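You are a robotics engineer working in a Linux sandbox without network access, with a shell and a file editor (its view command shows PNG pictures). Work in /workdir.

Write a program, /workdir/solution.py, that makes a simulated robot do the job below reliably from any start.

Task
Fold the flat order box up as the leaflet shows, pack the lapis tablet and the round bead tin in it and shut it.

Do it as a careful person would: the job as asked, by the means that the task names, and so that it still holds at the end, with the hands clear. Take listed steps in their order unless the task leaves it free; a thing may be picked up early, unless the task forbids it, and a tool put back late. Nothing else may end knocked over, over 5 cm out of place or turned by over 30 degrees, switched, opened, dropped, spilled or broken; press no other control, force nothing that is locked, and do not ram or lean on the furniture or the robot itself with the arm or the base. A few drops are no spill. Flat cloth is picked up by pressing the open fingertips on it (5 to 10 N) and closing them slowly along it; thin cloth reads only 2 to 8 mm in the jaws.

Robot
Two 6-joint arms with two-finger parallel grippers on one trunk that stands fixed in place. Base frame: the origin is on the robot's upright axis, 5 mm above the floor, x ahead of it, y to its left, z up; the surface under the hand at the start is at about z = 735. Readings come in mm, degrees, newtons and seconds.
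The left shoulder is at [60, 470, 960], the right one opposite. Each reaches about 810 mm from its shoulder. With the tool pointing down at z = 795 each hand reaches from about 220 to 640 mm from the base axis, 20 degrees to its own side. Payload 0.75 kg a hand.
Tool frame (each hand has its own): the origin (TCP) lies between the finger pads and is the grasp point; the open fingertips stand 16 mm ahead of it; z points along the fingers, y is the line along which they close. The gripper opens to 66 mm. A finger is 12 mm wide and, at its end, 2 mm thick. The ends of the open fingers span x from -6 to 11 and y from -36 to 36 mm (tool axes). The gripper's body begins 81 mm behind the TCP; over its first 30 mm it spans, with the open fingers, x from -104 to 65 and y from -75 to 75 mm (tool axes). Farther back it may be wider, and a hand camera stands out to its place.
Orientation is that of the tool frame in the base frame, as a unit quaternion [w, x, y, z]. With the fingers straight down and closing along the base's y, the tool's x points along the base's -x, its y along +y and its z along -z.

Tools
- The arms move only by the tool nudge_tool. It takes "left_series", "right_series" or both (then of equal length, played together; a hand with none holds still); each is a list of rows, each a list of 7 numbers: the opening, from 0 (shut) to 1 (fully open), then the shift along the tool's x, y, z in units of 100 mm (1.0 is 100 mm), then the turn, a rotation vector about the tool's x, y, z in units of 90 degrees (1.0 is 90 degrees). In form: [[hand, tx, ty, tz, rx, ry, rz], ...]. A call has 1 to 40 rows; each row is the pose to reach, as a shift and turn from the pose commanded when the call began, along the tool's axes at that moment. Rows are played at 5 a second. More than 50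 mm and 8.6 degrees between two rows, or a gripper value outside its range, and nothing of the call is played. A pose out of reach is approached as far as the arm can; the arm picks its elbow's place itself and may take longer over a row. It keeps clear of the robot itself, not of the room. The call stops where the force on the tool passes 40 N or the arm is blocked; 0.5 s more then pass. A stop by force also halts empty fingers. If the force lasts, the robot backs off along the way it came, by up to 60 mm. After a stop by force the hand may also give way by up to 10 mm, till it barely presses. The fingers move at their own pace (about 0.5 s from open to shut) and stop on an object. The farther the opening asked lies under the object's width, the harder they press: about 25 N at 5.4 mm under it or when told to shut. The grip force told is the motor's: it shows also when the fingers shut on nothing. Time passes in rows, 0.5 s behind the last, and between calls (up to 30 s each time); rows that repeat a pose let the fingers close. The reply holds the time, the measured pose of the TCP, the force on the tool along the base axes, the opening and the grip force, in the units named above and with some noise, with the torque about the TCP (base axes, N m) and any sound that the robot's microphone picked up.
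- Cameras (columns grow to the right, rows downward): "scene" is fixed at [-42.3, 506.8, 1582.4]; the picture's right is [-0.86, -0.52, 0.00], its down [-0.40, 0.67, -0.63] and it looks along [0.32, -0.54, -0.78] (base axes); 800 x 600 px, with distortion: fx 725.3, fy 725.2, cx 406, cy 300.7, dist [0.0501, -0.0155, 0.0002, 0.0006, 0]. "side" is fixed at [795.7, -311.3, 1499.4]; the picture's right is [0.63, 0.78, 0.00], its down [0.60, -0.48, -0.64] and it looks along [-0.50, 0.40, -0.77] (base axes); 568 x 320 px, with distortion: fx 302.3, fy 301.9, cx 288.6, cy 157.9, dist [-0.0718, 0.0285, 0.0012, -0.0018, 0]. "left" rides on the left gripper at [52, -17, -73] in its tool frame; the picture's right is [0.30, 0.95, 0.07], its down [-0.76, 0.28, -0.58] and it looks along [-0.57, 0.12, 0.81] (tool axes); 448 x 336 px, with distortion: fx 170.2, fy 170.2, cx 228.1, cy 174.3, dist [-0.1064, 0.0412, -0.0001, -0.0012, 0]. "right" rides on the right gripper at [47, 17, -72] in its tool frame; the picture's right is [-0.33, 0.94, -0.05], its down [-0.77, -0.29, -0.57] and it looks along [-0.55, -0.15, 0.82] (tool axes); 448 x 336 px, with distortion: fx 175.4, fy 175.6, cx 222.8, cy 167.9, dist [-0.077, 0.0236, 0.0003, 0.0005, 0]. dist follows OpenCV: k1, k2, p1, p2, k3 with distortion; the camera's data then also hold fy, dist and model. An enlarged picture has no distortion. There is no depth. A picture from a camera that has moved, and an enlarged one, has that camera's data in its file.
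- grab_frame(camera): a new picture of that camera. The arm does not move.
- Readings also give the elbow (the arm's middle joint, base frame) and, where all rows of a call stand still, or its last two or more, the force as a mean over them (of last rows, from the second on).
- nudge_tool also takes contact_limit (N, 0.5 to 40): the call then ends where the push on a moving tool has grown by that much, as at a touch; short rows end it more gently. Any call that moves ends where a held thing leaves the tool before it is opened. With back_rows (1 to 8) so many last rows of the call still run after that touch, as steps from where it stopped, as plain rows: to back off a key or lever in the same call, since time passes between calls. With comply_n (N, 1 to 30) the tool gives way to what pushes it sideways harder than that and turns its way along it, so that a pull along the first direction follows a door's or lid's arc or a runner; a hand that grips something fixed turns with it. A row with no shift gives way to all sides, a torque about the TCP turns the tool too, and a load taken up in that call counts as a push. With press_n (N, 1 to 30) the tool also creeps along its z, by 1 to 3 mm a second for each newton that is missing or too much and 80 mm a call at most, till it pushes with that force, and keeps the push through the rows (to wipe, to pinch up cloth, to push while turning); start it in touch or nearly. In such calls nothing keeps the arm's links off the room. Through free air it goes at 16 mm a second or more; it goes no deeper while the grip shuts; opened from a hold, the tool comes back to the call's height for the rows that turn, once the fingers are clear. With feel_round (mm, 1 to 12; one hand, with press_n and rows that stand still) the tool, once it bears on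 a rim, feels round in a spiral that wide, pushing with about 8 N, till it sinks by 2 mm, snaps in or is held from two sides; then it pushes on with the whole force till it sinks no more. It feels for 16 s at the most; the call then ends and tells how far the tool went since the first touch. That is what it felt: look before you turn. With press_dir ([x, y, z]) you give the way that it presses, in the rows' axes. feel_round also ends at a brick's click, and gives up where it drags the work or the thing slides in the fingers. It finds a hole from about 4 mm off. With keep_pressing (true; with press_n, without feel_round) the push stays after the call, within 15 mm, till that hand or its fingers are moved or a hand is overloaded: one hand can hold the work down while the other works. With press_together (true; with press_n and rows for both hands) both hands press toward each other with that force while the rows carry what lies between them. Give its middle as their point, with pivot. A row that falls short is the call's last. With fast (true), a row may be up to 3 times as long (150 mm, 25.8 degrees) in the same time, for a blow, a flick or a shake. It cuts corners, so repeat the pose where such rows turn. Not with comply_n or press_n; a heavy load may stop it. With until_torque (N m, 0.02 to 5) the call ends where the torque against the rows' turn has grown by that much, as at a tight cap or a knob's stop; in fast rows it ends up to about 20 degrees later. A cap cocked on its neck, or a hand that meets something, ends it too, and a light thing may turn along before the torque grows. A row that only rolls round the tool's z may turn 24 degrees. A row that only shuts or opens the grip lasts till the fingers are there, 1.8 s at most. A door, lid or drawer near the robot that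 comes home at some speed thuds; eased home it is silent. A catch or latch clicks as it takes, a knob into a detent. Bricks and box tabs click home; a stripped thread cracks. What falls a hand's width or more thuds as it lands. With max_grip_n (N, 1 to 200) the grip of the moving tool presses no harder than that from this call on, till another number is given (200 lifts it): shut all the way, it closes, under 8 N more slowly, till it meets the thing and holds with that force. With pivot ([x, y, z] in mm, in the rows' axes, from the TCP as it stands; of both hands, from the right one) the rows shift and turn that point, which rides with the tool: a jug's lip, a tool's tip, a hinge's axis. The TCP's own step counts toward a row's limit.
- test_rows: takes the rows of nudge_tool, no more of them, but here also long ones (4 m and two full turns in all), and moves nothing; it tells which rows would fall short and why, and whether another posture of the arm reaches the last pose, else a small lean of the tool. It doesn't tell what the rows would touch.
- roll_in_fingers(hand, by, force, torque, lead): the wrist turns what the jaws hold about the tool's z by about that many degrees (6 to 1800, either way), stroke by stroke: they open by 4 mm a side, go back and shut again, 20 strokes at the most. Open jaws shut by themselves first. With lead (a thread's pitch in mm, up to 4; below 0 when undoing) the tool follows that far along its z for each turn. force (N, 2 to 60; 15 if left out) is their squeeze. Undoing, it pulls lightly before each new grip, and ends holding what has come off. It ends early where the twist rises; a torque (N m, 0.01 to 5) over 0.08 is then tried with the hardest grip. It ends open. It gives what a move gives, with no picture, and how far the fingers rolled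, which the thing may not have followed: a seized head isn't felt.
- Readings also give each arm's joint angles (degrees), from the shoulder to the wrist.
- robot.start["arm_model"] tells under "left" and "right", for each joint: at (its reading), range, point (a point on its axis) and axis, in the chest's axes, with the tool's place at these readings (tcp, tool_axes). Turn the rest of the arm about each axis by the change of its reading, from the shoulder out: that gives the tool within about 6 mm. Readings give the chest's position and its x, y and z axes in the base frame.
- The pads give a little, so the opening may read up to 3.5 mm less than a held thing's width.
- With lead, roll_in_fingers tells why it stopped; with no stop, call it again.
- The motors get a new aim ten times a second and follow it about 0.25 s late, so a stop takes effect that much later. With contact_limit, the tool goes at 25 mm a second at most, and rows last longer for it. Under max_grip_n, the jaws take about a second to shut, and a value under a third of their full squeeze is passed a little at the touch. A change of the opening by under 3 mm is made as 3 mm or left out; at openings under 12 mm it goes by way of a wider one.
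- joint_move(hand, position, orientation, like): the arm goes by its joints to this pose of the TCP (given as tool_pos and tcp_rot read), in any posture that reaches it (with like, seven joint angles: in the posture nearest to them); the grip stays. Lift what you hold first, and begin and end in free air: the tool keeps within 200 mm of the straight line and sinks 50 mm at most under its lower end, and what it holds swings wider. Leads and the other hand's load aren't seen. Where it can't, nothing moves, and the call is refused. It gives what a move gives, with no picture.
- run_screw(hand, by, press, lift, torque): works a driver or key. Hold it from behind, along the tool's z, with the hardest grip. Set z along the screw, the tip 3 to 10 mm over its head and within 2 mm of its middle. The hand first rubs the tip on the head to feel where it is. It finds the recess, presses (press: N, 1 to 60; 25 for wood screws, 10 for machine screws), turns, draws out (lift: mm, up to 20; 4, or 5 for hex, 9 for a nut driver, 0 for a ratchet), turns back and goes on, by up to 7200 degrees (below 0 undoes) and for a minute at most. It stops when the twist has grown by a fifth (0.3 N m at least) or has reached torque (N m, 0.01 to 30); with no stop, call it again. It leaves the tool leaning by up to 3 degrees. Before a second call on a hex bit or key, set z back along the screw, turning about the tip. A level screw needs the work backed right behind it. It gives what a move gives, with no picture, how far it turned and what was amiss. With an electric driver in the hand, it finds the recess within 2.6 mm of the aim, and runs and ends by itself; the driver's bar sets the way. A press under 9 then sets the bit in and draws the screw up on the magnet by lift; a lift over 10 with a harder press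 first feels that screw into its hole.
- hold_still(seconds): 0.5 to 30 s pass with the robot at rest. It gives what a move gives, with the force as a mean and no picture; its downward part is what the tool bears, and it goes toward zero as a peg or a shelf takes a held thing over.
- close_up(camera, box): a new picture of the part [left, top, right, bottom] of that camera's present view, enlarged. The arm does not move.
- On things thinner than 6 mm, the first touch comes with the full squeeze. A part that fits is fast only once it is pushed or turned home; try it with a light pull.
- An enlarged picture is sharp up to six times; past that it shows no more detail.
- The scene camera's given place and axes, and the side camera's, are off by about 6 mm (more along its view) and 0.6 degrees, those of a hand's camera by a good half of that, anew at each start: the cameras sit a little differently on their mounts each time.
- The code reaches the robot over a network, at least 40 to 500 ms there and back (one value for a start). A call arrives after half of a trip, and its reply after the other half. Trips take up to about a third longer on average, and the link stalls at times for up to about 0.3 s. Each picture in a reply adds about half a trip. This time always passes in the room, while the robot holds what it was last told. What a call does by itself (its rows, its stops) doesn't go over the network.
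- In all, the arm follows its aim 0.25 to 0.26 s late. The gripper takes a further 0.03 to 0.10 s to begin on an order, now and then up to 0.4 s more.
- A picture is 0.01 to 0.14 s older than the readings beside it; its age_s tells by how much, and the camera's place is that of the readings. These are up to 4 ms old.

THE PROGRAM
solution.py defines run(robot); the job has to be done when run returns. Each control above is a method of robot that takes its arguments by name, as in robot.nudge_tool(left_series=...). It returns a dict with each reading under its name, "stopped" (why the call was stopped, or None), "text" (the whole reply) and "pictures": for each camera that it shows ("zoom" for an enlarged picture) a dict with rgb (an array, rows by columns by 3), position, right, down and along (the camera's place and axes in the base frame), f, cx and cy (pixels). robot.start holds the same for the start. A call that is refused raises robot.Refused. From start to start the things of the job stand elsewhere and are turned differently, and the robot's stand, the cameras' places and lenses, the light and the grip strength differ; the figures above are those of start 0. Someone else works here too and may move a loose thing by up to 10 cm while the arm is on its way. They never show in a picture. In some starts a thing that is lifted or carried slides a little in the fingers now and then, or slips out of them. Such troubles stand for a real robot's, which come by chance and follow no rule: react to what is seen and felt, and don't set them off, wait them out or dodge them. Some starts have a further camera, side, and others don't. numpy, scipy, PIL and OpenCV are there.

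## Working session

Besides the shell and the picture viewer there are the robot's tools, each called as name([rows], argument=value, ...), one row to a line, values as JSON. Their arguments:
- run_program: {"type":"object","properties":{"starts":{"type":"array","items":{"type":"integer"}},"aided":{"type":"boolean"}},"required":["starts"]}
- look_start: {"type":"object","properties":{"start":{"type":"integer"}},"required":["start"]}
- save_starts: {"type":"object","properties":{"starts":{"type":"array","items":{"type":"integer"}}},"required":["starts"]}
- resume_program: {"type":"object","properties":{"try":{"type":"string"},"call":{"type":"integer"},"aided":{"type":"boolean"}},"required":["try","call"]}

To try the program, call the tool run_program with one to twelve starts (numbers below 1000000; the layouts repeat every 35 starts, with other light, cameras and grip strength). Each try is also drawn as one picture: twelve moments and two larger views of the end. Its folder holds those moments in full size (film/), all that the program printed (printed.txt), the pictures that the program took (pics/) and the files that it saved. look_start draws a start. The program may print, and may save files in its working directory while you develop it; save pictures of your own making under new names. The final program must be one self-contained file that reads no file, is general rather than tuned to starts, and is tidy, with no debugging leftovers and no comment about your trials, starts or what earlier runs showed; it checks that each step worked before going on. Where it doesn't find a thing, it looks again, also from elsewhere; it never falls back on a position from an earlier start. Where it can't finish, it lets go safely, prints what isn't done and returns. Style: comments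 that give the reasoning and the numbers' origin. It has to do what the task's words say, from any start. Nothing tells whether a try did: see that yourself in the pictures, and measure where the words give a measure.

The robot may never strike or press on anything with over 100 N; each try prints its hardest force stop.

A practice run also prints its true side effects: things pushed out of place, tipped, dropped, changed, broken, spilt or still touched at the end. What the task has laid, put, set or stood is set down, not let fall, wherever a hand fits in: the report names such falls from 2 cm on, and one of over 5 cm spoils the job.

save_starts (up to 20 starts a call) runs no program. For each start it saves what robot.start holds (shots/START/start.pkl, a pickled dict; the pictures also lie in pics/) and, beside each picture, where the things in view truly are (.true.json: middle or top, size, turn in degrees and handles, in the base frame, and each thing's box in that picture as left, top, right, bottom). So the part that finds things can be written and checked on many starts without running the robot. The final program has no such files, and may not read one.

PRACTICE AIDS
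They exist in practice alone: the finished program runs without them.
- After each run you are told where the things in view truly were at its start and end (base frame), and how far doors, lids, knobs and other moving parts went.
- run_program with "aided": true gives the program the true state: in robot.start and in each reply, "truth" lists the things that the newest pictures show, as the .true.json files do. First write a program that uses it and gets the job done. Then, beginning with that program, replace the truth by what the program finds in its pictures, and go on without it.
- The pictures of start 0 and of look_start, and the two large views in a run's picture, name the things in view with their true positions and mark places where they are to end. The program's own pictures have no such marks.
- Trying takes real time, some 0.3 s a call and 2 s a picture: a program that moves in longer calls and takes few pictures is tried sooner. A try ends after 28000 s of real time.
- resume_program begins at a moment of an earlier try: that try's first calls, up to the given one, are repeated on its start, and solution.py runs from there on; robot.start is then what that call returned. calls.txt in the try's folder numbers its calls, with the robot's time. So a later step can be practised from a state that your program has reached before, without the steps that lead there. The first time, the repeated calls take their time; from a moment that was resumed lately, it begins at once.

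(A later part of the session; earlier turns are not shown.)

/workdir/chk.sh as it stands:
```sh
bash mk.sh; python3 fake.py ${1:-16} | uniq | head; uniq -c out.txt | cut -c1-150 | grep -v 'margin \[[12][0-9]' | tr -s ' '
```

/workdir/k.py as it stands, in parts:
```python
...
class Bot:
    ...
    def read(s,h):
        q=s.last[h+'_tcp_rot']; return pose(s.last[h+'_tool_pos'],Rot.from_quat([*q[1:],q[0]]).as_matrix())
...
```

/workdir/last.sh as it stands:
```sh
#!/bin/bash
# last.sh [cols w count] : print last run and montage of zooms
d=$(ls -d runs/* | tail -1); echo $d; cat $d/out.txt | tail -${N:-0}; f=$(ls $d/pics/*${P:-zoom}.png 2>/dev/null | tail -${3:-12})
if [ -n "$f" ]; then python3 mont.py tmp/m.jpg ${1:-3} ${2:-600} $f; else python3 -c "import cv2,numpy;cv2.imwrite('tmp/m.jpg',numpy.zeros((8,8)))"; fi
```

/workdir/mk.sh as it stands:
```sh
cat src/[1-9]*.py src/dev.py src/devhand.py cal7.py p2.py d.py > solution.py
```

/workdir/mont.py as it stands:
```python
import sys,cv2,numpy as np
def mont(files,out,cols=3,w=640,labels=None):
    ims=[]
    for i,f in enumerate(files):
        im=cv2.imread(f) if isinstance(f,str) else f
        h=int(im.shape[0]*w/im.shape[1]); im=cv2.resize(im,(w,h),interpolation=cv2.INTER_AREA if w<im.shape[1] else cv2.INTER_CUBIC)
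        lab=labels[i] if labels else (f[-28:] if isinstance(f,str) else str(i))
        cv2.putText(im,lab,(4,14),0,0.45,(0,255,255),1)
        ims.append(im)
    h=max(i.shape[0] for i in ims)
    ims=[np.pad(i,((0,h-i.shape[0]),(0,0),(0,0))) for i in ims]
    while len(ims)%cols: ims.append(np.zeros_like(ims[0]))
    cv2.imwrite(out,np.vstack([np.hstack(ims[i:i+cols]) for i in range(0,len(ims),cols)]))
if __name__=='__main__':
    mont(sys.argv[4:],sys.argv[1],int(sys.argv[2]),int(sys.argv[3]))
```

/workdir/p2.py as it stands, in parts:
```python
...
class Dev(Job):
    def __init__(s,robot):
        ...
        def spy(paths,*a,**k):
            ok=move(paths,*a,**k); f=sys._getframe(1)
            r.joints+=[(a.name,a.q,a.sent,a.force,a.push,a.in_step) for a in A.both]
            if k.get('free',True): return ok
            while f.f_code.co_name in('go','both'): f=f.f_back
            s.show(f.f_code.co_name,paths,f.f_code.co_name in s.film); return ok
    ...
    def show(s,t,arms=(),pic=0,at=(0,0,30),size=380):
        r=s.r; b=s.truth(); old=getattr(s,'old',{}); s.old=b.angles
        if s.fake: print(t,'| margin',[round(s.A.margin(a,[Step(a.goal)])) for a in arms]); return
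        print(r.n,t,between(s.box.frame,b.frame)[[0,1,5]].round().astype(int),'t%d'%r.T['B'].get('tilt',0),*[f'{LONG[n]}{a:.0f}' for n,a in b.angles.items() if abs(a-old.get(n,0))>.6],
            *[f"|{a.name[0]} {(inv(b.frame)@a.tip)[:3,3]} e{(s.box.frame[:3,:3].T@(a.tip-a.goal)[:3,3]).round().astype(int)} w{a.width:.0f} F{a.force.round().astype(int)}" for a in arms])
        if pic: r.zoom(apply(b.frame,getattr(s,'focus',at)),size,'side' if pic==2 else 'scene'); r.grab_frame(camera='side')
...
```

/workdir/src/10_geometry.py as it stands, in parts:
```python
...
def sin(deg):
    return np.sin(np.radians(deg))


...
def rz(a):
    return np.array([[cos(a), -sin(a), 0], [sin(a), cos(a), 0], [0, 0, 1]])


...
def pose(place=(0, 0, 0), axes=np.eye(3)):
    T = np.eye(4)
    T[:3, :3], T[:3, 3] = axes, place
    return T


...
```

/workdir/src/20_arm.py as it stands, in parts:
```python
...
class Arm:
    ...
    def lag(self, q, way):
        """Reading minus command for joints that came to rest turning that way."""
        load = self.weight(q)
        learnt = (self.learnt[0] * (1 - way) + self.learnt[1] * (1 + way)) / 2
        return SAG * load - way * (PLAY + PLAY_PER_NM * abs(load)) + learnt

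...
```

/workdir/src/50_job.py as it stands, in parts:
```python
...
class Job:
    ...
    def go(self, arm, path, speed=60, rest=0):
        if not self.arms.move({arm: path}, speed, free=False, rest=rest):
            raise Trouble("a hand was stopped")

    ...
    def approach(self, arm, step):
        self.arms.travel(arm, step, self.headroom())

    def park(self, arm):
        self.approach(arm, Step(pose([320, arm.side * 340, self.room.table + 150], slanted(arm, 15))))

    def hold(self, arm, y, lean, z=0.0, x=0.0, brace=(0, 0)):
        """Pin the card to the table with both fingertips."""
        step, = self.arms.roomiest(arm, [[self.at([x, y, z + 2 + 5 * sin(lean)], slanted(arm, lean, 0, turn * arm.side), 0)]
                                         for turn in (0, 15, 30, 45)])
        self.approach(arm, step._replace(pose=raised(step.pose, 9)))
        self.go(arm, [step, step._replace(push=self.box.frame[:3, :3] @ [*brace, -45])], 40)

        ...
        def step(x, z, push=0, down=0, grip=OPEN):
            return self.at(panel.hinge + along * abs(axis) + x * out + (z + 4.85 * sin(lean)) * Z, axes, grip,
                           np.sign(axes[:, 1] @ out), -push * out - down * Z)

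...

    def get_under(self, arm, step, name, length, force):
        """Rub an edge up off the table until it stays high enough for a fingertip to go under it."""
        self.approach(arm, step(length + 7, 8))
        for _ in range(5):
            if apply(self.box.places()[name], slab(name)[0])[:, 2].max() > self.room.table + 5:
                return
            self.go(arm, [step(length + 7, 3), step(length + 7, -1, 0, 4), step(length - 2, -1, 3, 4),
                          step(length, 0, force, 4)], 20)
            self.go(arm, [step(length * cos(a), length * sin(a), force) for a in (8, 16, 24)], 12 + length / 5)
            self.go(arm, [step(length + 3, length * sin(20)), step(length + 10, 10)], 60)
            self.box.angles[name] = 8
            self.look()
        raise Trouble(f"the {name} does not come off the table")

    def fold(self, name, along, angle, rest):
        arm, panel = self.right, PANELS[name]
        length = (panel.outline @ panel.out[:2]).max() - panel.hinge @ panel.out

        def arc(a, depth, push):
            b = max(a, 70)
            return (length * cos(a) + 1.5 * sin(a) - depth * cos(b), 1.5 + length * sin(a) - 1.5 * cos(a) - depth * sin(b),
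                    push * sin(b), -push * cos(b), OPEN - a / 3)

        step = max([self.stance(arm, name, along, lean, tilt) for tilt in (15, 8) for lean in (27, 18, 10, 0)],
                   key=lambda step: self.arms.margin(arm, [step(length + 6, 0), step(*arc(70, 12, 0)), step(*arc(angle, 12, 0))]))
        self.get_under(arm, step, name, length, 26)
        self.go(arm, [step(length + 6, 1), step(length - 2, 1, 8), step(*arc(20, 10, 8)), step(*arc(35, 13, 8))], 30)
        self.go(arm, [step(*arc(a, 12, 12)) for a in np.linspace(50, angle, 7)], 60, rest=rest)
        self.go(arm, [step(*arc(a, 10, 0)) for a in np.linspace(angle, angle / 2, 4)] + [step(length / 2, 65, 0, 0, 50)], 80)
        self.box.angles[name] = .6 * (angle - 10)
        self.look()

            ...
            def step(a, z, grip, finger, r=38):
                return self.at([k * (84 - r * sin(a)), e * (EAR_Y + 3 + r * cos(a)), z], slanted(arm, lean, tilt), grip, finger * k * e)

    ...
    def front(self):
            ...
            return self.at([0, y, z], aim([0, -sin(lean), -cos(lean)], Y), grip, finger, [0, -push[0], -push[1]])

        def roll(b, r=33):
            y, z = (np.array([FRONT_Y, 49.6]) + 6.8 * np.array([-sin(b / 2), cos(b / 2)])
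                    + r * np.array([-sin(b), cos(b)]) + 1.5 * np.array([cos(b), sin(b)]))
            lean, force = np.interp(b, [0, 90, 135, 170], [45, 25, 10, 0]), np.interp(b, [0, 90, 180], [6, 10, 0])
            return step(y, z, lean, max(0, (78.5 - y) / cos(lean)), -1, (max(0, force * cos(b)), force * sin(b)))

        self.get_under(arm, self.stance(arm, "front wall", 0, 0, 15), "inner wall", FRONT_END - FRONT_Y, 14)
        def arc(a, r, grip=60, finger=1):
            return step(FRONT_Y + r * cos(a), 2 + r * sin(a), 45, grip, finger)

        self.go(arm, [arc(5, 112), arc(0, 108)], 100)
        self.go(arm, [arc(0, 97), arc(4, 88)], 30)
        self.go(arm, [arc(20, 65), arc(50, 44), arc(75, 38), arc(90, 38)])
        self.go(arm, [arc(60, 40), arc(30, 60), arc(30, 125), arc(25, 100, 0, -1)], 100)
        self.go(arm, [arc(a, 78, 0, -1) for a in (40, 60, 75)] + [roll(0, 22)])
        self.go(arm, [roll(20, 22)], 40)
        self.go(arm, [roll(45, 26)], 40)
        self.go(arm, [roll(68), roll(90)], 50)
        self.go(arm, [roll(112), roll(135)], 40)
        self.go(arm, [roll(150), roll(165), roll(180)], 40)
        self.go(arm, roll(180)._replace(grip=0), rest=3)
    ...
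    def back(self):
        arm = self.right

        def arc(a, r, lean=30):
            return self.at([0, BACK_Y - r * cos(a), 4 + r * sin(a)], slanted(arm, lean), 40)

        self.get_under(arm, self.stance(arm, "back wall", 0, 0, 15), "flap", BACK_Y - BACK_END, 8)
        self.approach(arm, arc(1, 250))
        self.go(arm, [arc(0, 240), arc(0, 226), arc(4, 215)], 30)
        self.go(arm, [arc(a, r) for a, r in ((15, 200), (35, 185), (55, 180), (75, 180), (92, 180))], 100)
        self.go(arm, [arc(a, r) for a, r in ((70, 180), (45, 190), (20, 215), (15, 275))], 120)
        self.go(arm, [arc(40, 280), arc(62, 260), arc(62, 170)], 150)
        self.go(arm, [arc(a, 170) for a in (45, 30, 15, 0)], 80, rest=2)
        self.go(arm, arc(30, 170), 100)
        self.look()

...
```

View /workdir/tmp/m.jpg

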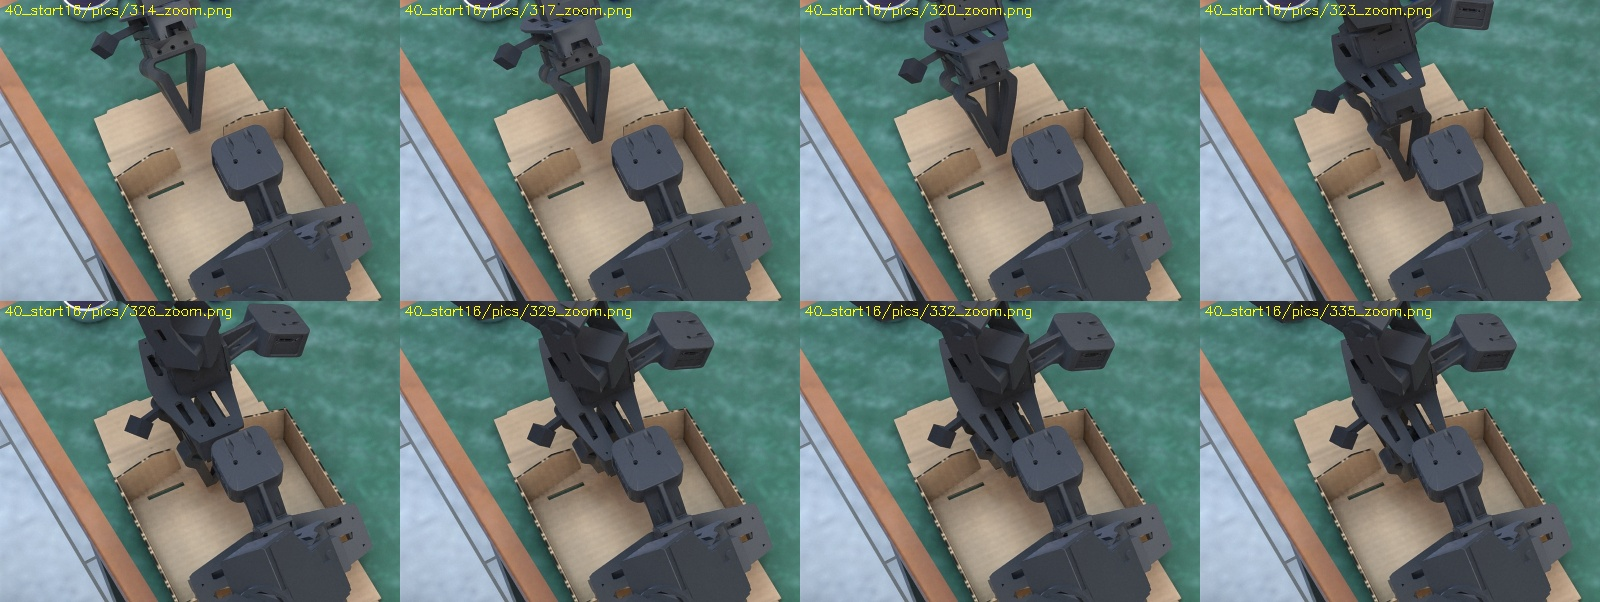

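```bash
cd /workdir && python3 - <<'E'
s=open('src/50_job.py').read()
s=s.replace('''        self.go(arm, [arc(5, 112), arc(0, 108)], 100)
        self.go(arm, [arc(0, 97), arc(4, 88)], 30)
''','''        self.approach(arm, arc(4, 112))
        self.go(arm, [arc(0, 110), step(186, 0, 45, 60, 1, (0, 4)), step(172, 0, 45, 60, 1, (3, 3))], 25)
        self.go(arm, [arc(4, 88)], 30)
''')
s=s.replace("for a in (8, 16, 24)], 12 + length / 5)","for a in np.linspace(0, lift, 4)[1:]], 12 + length / 5)").replace("length * sin(20)), step(length + 10","length * sin(lift - 4)), step(length + 10").replace("name, length, force):","name, length, force, lift):").replace("name, length, 26)","name, length, 26, 24)").replace("FRONT_Y, 14)","FRONT_Y, 13, 14)").replace("BACK_END, 8)","BACK_END, 7, 9)")
open('src/50_job.py','w').write(s)
s=open('p2.py').read()
s=s.replace("r.joints+=[(a.name,a.q,a.sent,a.force,a.push,a.in_step) for a in A.both]","r.joints+=[(a.name,a.q,a.sent,a.force,a.push,a.in_step,a.way,k.get('free',True),a.lag(a.q,a.way)) for a in paths]")
open('p2.py','w').write(s)
E
cat > d.py <<'E'
def steps(j,L,R):
    z=j.room.table
    if j.fake: j.box.frame=pose([420,12,z],rz(1)); j.hold(R,-40,37)
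    j.film=('front',); j.focus=(0,70,30); j.front(); j.park(L); j.show('',pic=1)
E
bash chk.sh
```

```text
 1 | margin []
```

resume_program(try="040_start16", call=246, aided=true)

```text
start 16: the program ran to its end; ended at 397 s after 24 calls; force stops 0; side effects: order box is still touched; picture: runs/041_start16/film.png
truly, at the start (base frame, mm): flat order box middle [427.0, -49.0, 750.0], turned 161.0 degrees; lapis tablet middle [497.0, 169.0, 757.0], turned -121.0 degrees; flat order box inside top [426.0, -51.0, 752.0], turned 161.0 degrees; round bead tin middle [468.0, 249.0, 758.0], turned -21.0 degrees; flat order box right front ear middle [361.0, 82.0, 750.0], turned to -0.0 degrees (shut 90.0, open 0.0); flat order box inner wall middle [478.0, 97.0, 750.0], turned to -0.0 degrees (shut 90.0, open 0.0); flat order box wall top middle [469.0, 72.0, 750.0], turned to -0.0 degrees (shut 90.0, open 0.0); flat order box front wall middle [460.0, 46.0, 750.0], turned to -0.0 degrees (shut 90.0, open 0.0); flat order box right back ear middle [294.0, -109.0, 750.0], turned to 0.0 degrees (shut 90.0, open 0.0); flat order box right side middle [327.0, -14.0, 750.0], turned to -0.0 degrees (shut 90.0, open 0.0); flat order box back wall middle [393.0, -144.0, 750.0], turned to -0.0 degrees (shut 90.0, open 0.0); flat order box right lid wing middle [270.0, -206.0, 750.0], turned to 0.0 degrees (shut 90.0, open 0.0); flat order box lid middle [361.0, -234.0, 750.0], turned to -0.0 degrees (shut 90.0, open 0.0); flat order box left front ear middle [560.0, 12.0, 750.0], turned to -0.0 degrees (shut 90.0, open 0.0); flat order box left back ear middle [493.0, -179.0, 750.0], turned to 0.0 degrees (shut 90.0, open 0.0); flat order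 box left side middle [526.0, -84.0, 750.0], turned to -0.0 degrees (shut 90.0, open 0.0)
truly, at the end (base frame, mm): flat order box middle [419.0, 15.0, 750.0], turned -179.0 degrees; lapis tablet middle [542.0, 313.0, 757.0], turned -1.0 degrees; flat order box inside top [419.0, 13.0, 752.0], turned -179.0 degrees; round bead tin middle [389.0, 346.0, 758.0], turned 0.0 degrees; flat order box inner wall middle [417.0, 170.0, 750.0], turned to 0.2 degrees (shut 90.0, open 0.0); flat order box wall top middle [417.0, 143.0, 750.0], turned to 0.1 degrees (shut 90.0, open 0.0); flat order box back wall middle [421.0, -86.0, 750.0], turned to 0.0 degrees (shut 90.0, open 0.0); flat order box left back ear middle [477.0, -60.0, 776.0], turned to 83.0 degrees (shut 90.0, open 0.0); flat order box right back ear middle [363.0, -60.0, 777.0], turned to 87.4 degrees (shut 90.0, open 0.0); flat order box front wall middle [418.0, 116.0, 750.0], turned to 0.0 degrees (shut 90.0, open 0.0); flat order box left side middle [503.0, 16.0, 774.0], turned to 85.6 degrees (shut 90.0, open 0.0); flat order box left front ear middle [473.0, 94.0, 776.0], turned to 80.4 degrees (shut 90.0, open 0.0); flat order box right side middle [335.0, 14.0, 774.0], turned to 83.8 degrees (shut 90.0, open 0.0); flat order box right front ear middle [363.0, 92.0, 777.0], turned to 80.7 degrees (shut 90.0, open 0.0); flat order box lid middle [422.0, -181.0, 750.0], turned to -0.0 degrees (shut 90.0, open 0.0); flat order box left lid wing middle [518.0, -183.0, 750.0], turned to 0.0 degrees (shut 90.0, open 0.0)
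truly, parts that move: flat order box right front ear turns from 90 (shut) to 0 (open) degrees: -0 at the start, -0.7 to 155 on the way, 80.7 at the end; flat order box inner wall turns from 90 (shut) to 0 (open) degrees: -0 at the start, -0.5 to 13.3 on the way, 0.2 at the end; flat order box wall top turns from 90 (shut) to 0 (open) degrees: -0 at the start, -0.7 to 13.7 on the way, 0.1 at the end; flat order box front wall turns from 90 (shut) to 0 (open) degrees: -0 at the start, -0 to 3.3 on the way, 0 at the end; flat order box right back ear turns from 90 (shut) to 0 (open) degrees: 0 at the start, -0.7 to 163.9 on the way, 87.4 at the end; flat order box right side turns from 90 (shut) to 0 (open) degrees: -0 at the start, -0 to 88.8 on the way, 83.8 at the end; flat order box back wall turns from 90 (shut) to 0 (open) degrees: -0 at the start, -0 to -0 on the way, 0 at the end; flat order box right lid wing turns from 90 (shut) to 0 (open) degrees: 0 at the start, 0 to 0 on the way, 0 at the end
```

```bash
cd /workdir && N=100 bash last.sh 4 400 8 2>/dev/null | grep -v carry
```

```text
runs/041_start16
10 get_under [0 0 0] t0 Rs84 Ls86 Rf81 Lf80 Rb87 Lb83 |l [-0.8 145.9 8.8] e[-1 0 0] w66 F[2 5 -3]
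11 get_under [0 0 0] t0 F3 T13 I13 |l [-0. 140. 35.] e[0 -3 2] w66 F[-3 13 -1]
12 get_under [0 0 0] t0 F1 T-1 I-0 |l [-1.9 155.6 18.2] e[-2 0 0] w66 F[2 -1 3]
13 get_under [0 0 0] t0 |l [-0.3 145.5 8.8] e[0 0 0] w66 F[4 4 -2]
14 get_under [0 0 0] t0 F3 T14 I13 |l [-0.2 139.6 36.5] e[0 -3 4] w66 F[-4 13 -1]
15 get_under [0 -1 0] t0 F0 T0 I0 |l [-3.3 157. 16.7] e[-3 1 -2] w66 F[2 -1 2]
16 get_under [0 0 0] t0 |l [-2.3 145.9 8.5] e[-2 0 0] w66 F[5 4 -1]
17 get_under [0 0 0] t0 F3 T13 I13 |l [-1.4 140.1 35.6] e[-1 -3 3] w66 F[-3 13 -1]
18 get_under [0 0 0] t0 F1 T-1 I-0 |l [-2.8 156.6 17.3] e[-2 1 -1] w66 F[2 -1 3]
19 get_under [0 0 0] t0 |l [-1.1 145.6 8.7] e[-1 0 0] w66 F[4 4 -3]
20 get_under [0 0 0] t0 F3 T13 I13 |l [-0.7 140.1 35.3] e[0 -3 2] w66 F[-4 13 -1]
21 get_under [0 0 0] t0 F0 T0 I0 |l [-2.6 155.7 17.4] e[-2 0 -1] w66 F[1 -2 3]
22 get_under [0 0 0] t0 |l [-1.2 145.7 8.6] e[-1 0 0] w66 F[6 2 -1]
23 get_under [0 0 0] t0 F3 T12 I12 |l [-0.4 140.4 34.4] e[0 -2 1] w66 F[-4 13 -2]
24 get_under [0 0 0] t0 F0 T0 I0 |l [-1. 155.2 17.9] e[-1 -1 -1] w66 F[0 -1 2]
 File "solution.py", line 1154, in steps
 j.film=('front',); j.focus=(0,70,30); j.front(); j.park(L); j.show('',pic=1)
 File "solution.py", line 965, in front
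 self.get_under(arm, self.stance(arm, "front wall", 0, 0, 15), "inner wall", FRONT_END - FRONT_Y, 13, 14)
 File "solution.py", line 889, in get_under
 raise Trouble(f"the {name} does not come off the table")
<run_path>.Trouble: the inner wall does not come off the table
```

View /workdir/tmp/m.jpg

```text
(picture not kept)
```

```bash
cd /workdir && sed -i 's/FRONT_Y, 13, 14)/FRONT_Y, 8, 20)/; s/> self.room.table + 5:/> self.room.table + 4:/' src/50_job.py && bash chk.sh
```

```text
 1 | margin []
```

resume_program(try="040_start16", call=246, aided=true)

```text
start 16: the program ran to its end; ended at 396 s after 24 calls; force stops 0; side effects: order box is still touched; picture: runs/042_start16/film.png
truly, at the start (base frame, mm): flat order box middle [427.0, -49.0, 750.0], turned 161.0 degrees; lapis tablet middle [497.0, 169.0, 757.0], turned -121.0 degrees; flat order box inside top [426.0, -51.0, 752.0], turned 161.0 degrees; round bead tin middle [468.0, 249.0, 758.0], turned -21.0 degrees; flat order box right front ear middle [361.0, 82.0, 750.0], turned to -0.0 degrees (shut 90.0, open 0.0); flat order box inner wall middle [478.0, 97.0, 750.0], turned to -0.0 degrees (shut 90.0, open 0.0); flat order box wall top middle [469.0, 72.0, 750.0], turned to -0.0 degrees (shut 90.0, open 0.0); flat order box front wall middle [460.0, 46.0, 750.0], turned to -0.0 degrees (shut 90.0, open 0.0); flat order box right back ear middle [294.0, -109.0, 750.0], turned to 0.0 degrees (shut 90.0, open 0.0); flat order box right side middle [327.0, -14.0, 750.0], turned to -0.0 degrees (shut 90.0, open 0.0); flat order box back wall middle [393.0, -144.0, 750.0], turned to -0.0 degrees (shut 90.0, open 0.0); flat order box right lid wing middle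 [270.0, -206.0, 750.0], turned to 0.0 degrees (shut 90.0, open 0.0); flat order box lid middle [361.0, -234.0, 750.0], turned to -0.0 degrees (shut 90.0, open 0.0); flat order box left front ear middle [560.0, 12.0, 750.0], turned to -0.0 degrees (shut 90.0, open 0.0); flat order box left back ear middle [493.0, -179.0, 750.0], turned to 0.0 degrees (shut 90.0, open 0.0); flat order box left side middle [526.0, -84.0, 750.0], turned to -0.0 degrees (shut 90.0, open 0.0)
truly, at the end (base frame, mm): flat order box middle [419.0, 16.0, 750.0], turned -179.0 degrees; lapis tablet middle [542.0, 313.0, 757.0], turned -1.0 degrees; flat order box inside top [419.0, 14.0, 752.0], turned -179.0 degrees; round bead tin middle [389.0, 346.0, 758.0], turned 0.0 degrees; flat order box inner wall middle [416.0, 171.0, 751.0], turned to -0.1 degrees (shut 90.0, open 0.0); flat order box wall top middle [417.0, 144.0, 751.0], turned to -0.3 degrees (shut 90.0, open 0.0); flat order box back wall middle [421.0, -85.0, 750.0], turned to 0.0 degrees (shut 90.0, open 0.0); flat order box left back ear middle [477.0, -60.0, 776.0], turned to 83.0 degrees (shut 90.0, open 0.0); flat order box right back ear middle [363.0, -60.0, 777.0], turned to 87.3 degrees (shut 90.0, open 0.0); flat order box front wall middle [417.0, 116.0, 750.0], turned to 0.5 degrees (shut 90.0, open 0.0); flat order box left side middle [502.0, 17.0, 774.0], turned to 85.5 degrees (shut 90.0, open 0.0); flat order box left front ear middle [472.0, 95.0, 776.0], turned to 80.4 degrees (shut 90.0, open 0.0); flat order box right side middle [335.0, 14.0, 774.0], turned to 83.8 degrees (shut 90.0, open 0.0); flat order box right front ear middle [362.0, 93.0, 777.0], turned to 80.7 degrees (shut 90.0, open 0.0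); flat order box lid middle [422.0, -181.0, 750.0], turned to -0.0 degrees (shut 90.0, open 0.0); flat order box left lid wing middle [518.0, -182.0, 750.0], turned to 0.0 degrees (shut 90.0, open 0.0)
truly, parts that move: flat order box right front ear turns from 90 (shut) to 0 (open) degrees: -0 at the start, -0 to 80.7 on the way, 80.7 at the end; flat order box inner wall turns from 90 (shut) to 0 (open) degrees: -0 at the start, -0.1 to 12.4 on the way, -0.1 at the end; flat order box wall top turns from 90 (shut) to 0 (open) degrees: -0 at the start, -0.3 to 13.3 on the way, -0.3 at the end; flat order box front wall turns from 90 (shut) to 0 (open) degrees: -0 at the start, -0 to 11.9 on the way, 0.5 at the end; flat order box right back ear turns from 90 (shut) to 0 (open) degrees: 0 at the start, 0 to 87.4 on the way, 87.3 at the end; flat order box right side turns from 90 (shut) to 0 (open) degrees: -0 at the start, -0 to 83.8 on the way, 83.8 at the end; flat order box back wall turns from 90 (shut) to 0 (open) degrees: -0 at the start, -0 to -0 on the way, 0 at the end; flat order box right lid wing turns from 90 (shut) to 0 (open) degrees: 0 at the start, 0 to 0 on the way, 0 at the end
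```

```bash
cd /workdir && N=100 bash last.sh 4 400 8 2>/dev/null | grep -v carry
```

```text
runs/042_start16
10 get_under [0 0 0] t0 Rs84 Ls86 Rf81 Lf80 Rb87 Lb83 |l [-2. 146. 8.4] e[-2 0 0] w66 F[4 1 -2]
11 get_under [0 0 0] t0 |l [-2.4 128.2 47.8] e[-2 -11 5] w66 F[-1 1 -4]
12 get_under [0 0 0] t0 |l [-2.2 155.9 18.8] e[-2 0 0] w66 F[1 -2 2]
13 get_under [0 0 0] t0 |l [-1. 145.9 8.4] e[-1 0 0] w66 F[2 2 -3]
14 get_under [0 0 0] t0 F10 T13 I12 |l [-0.6 136.7 45.8] e[-1 -3 3] w66 F[-2 9 -3]
15 get_under [0 0 0] t0 F0 T-0 I-0 |l [-3.9 156.9 17. ] e[-4 1 -2] w66 F[2 -1 3]
16 get_under [0 0 0] t0 |l [-2.6 145.8 8.7] e[-3 0 0] w66 F[2 2 -3]
17 get_under [0 0 0] t0 F12 T12 I12 |l [-0.9 136.3 46.3] e[-1 -4 3] w66 F[-1 8 -3]
18 get_under [0 0 0] t0 F0 T0 I0 |l [-3.2 156.4 17.7] e[-3 0 -1] w66 F[2 -1 2]
19 get_under [0 0 0] t0 |l [-1.7 146. 8.7] e[-1 0 0] w66 F[3 3 -3]
20 get_under [0 0 0] t0 F11 T13 I12 |l [-0.1 136.6 44.9] e[0 -3 2] w66 F[-2 8 -3]
21 get_under [0 0 0] t0 F0 T-0 I0 |l [-3.3 155.2 17.5] e[-3 -1 -1] w66 F[2 -1 2]
22 get_under [0 0 0] t0 |l [-2. 145.7 8.5] e[-2 0 0] w66 F[5 3 -1]
23 get_under [0 0 0] t0 F9 T13 I12 |l [-1.8 137.3 44.5] e[-1 -2 1] w66 F[-3 9 -4]
24 get_under [0 0 0] t0 F0 T-0 I-0 |l [-2.3 154.8 17.6] e[-1 -1 -1] w66 F[0 -1 2]
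 File "solution.py", line 1154, in steps
 j.film=('front',); j.focus=(0,70,30); j.front(); j.park(L); j.show('',pic=1)
 File "solution.py", line 965, in front
 self.get_under(arm, self.stance(arm, "front wall", 0, 0, 15), "inner wall", FRONT_END - FRONT_Y, 8, 20)
 File "solution.py", line 889, in get_under
 raise Trouble(f"the {name} does not come off the table")
<run_path>.Trouble: the inner wall does not come off the table
```

```bash
cd /workdir && ls && wc -l src/*.py
```

```text
an.py
c1.py
cal1.py
cal2.py
cal7.py
cal_start7.py
chk.sh
col.py
col2.py
d.py
d_all.py
e1.py
e2.py
e3.py
e4.py
e5.py
e6.py
e7.py
e8.py
fake.py
geo.py
joints.pkl
k.py
kin0.py
kin1.py
last.sh
lib0.py
log.pkl
mk.sh
mkcal.py
mont.py
old
out.txt
p1.py
p2.py
pics
rect.py
runs
sag.py
sag2.py
shots
solution.py
src
start0
stiff.py
tf1.py
tf2.py
tf3.py
tmp
top.py
top2.py
top3.py
tv1.py
   95 src/10_geometry.py
   33 src/15_hand.py
  241 src/20_arm.py
   93 src/30_box.py
  241 src/35_vision.py
   99 src/40_room.py
  214 src/50_job.py
   42 src/dev.py
   25 src/devhand.py
 1083 total
```

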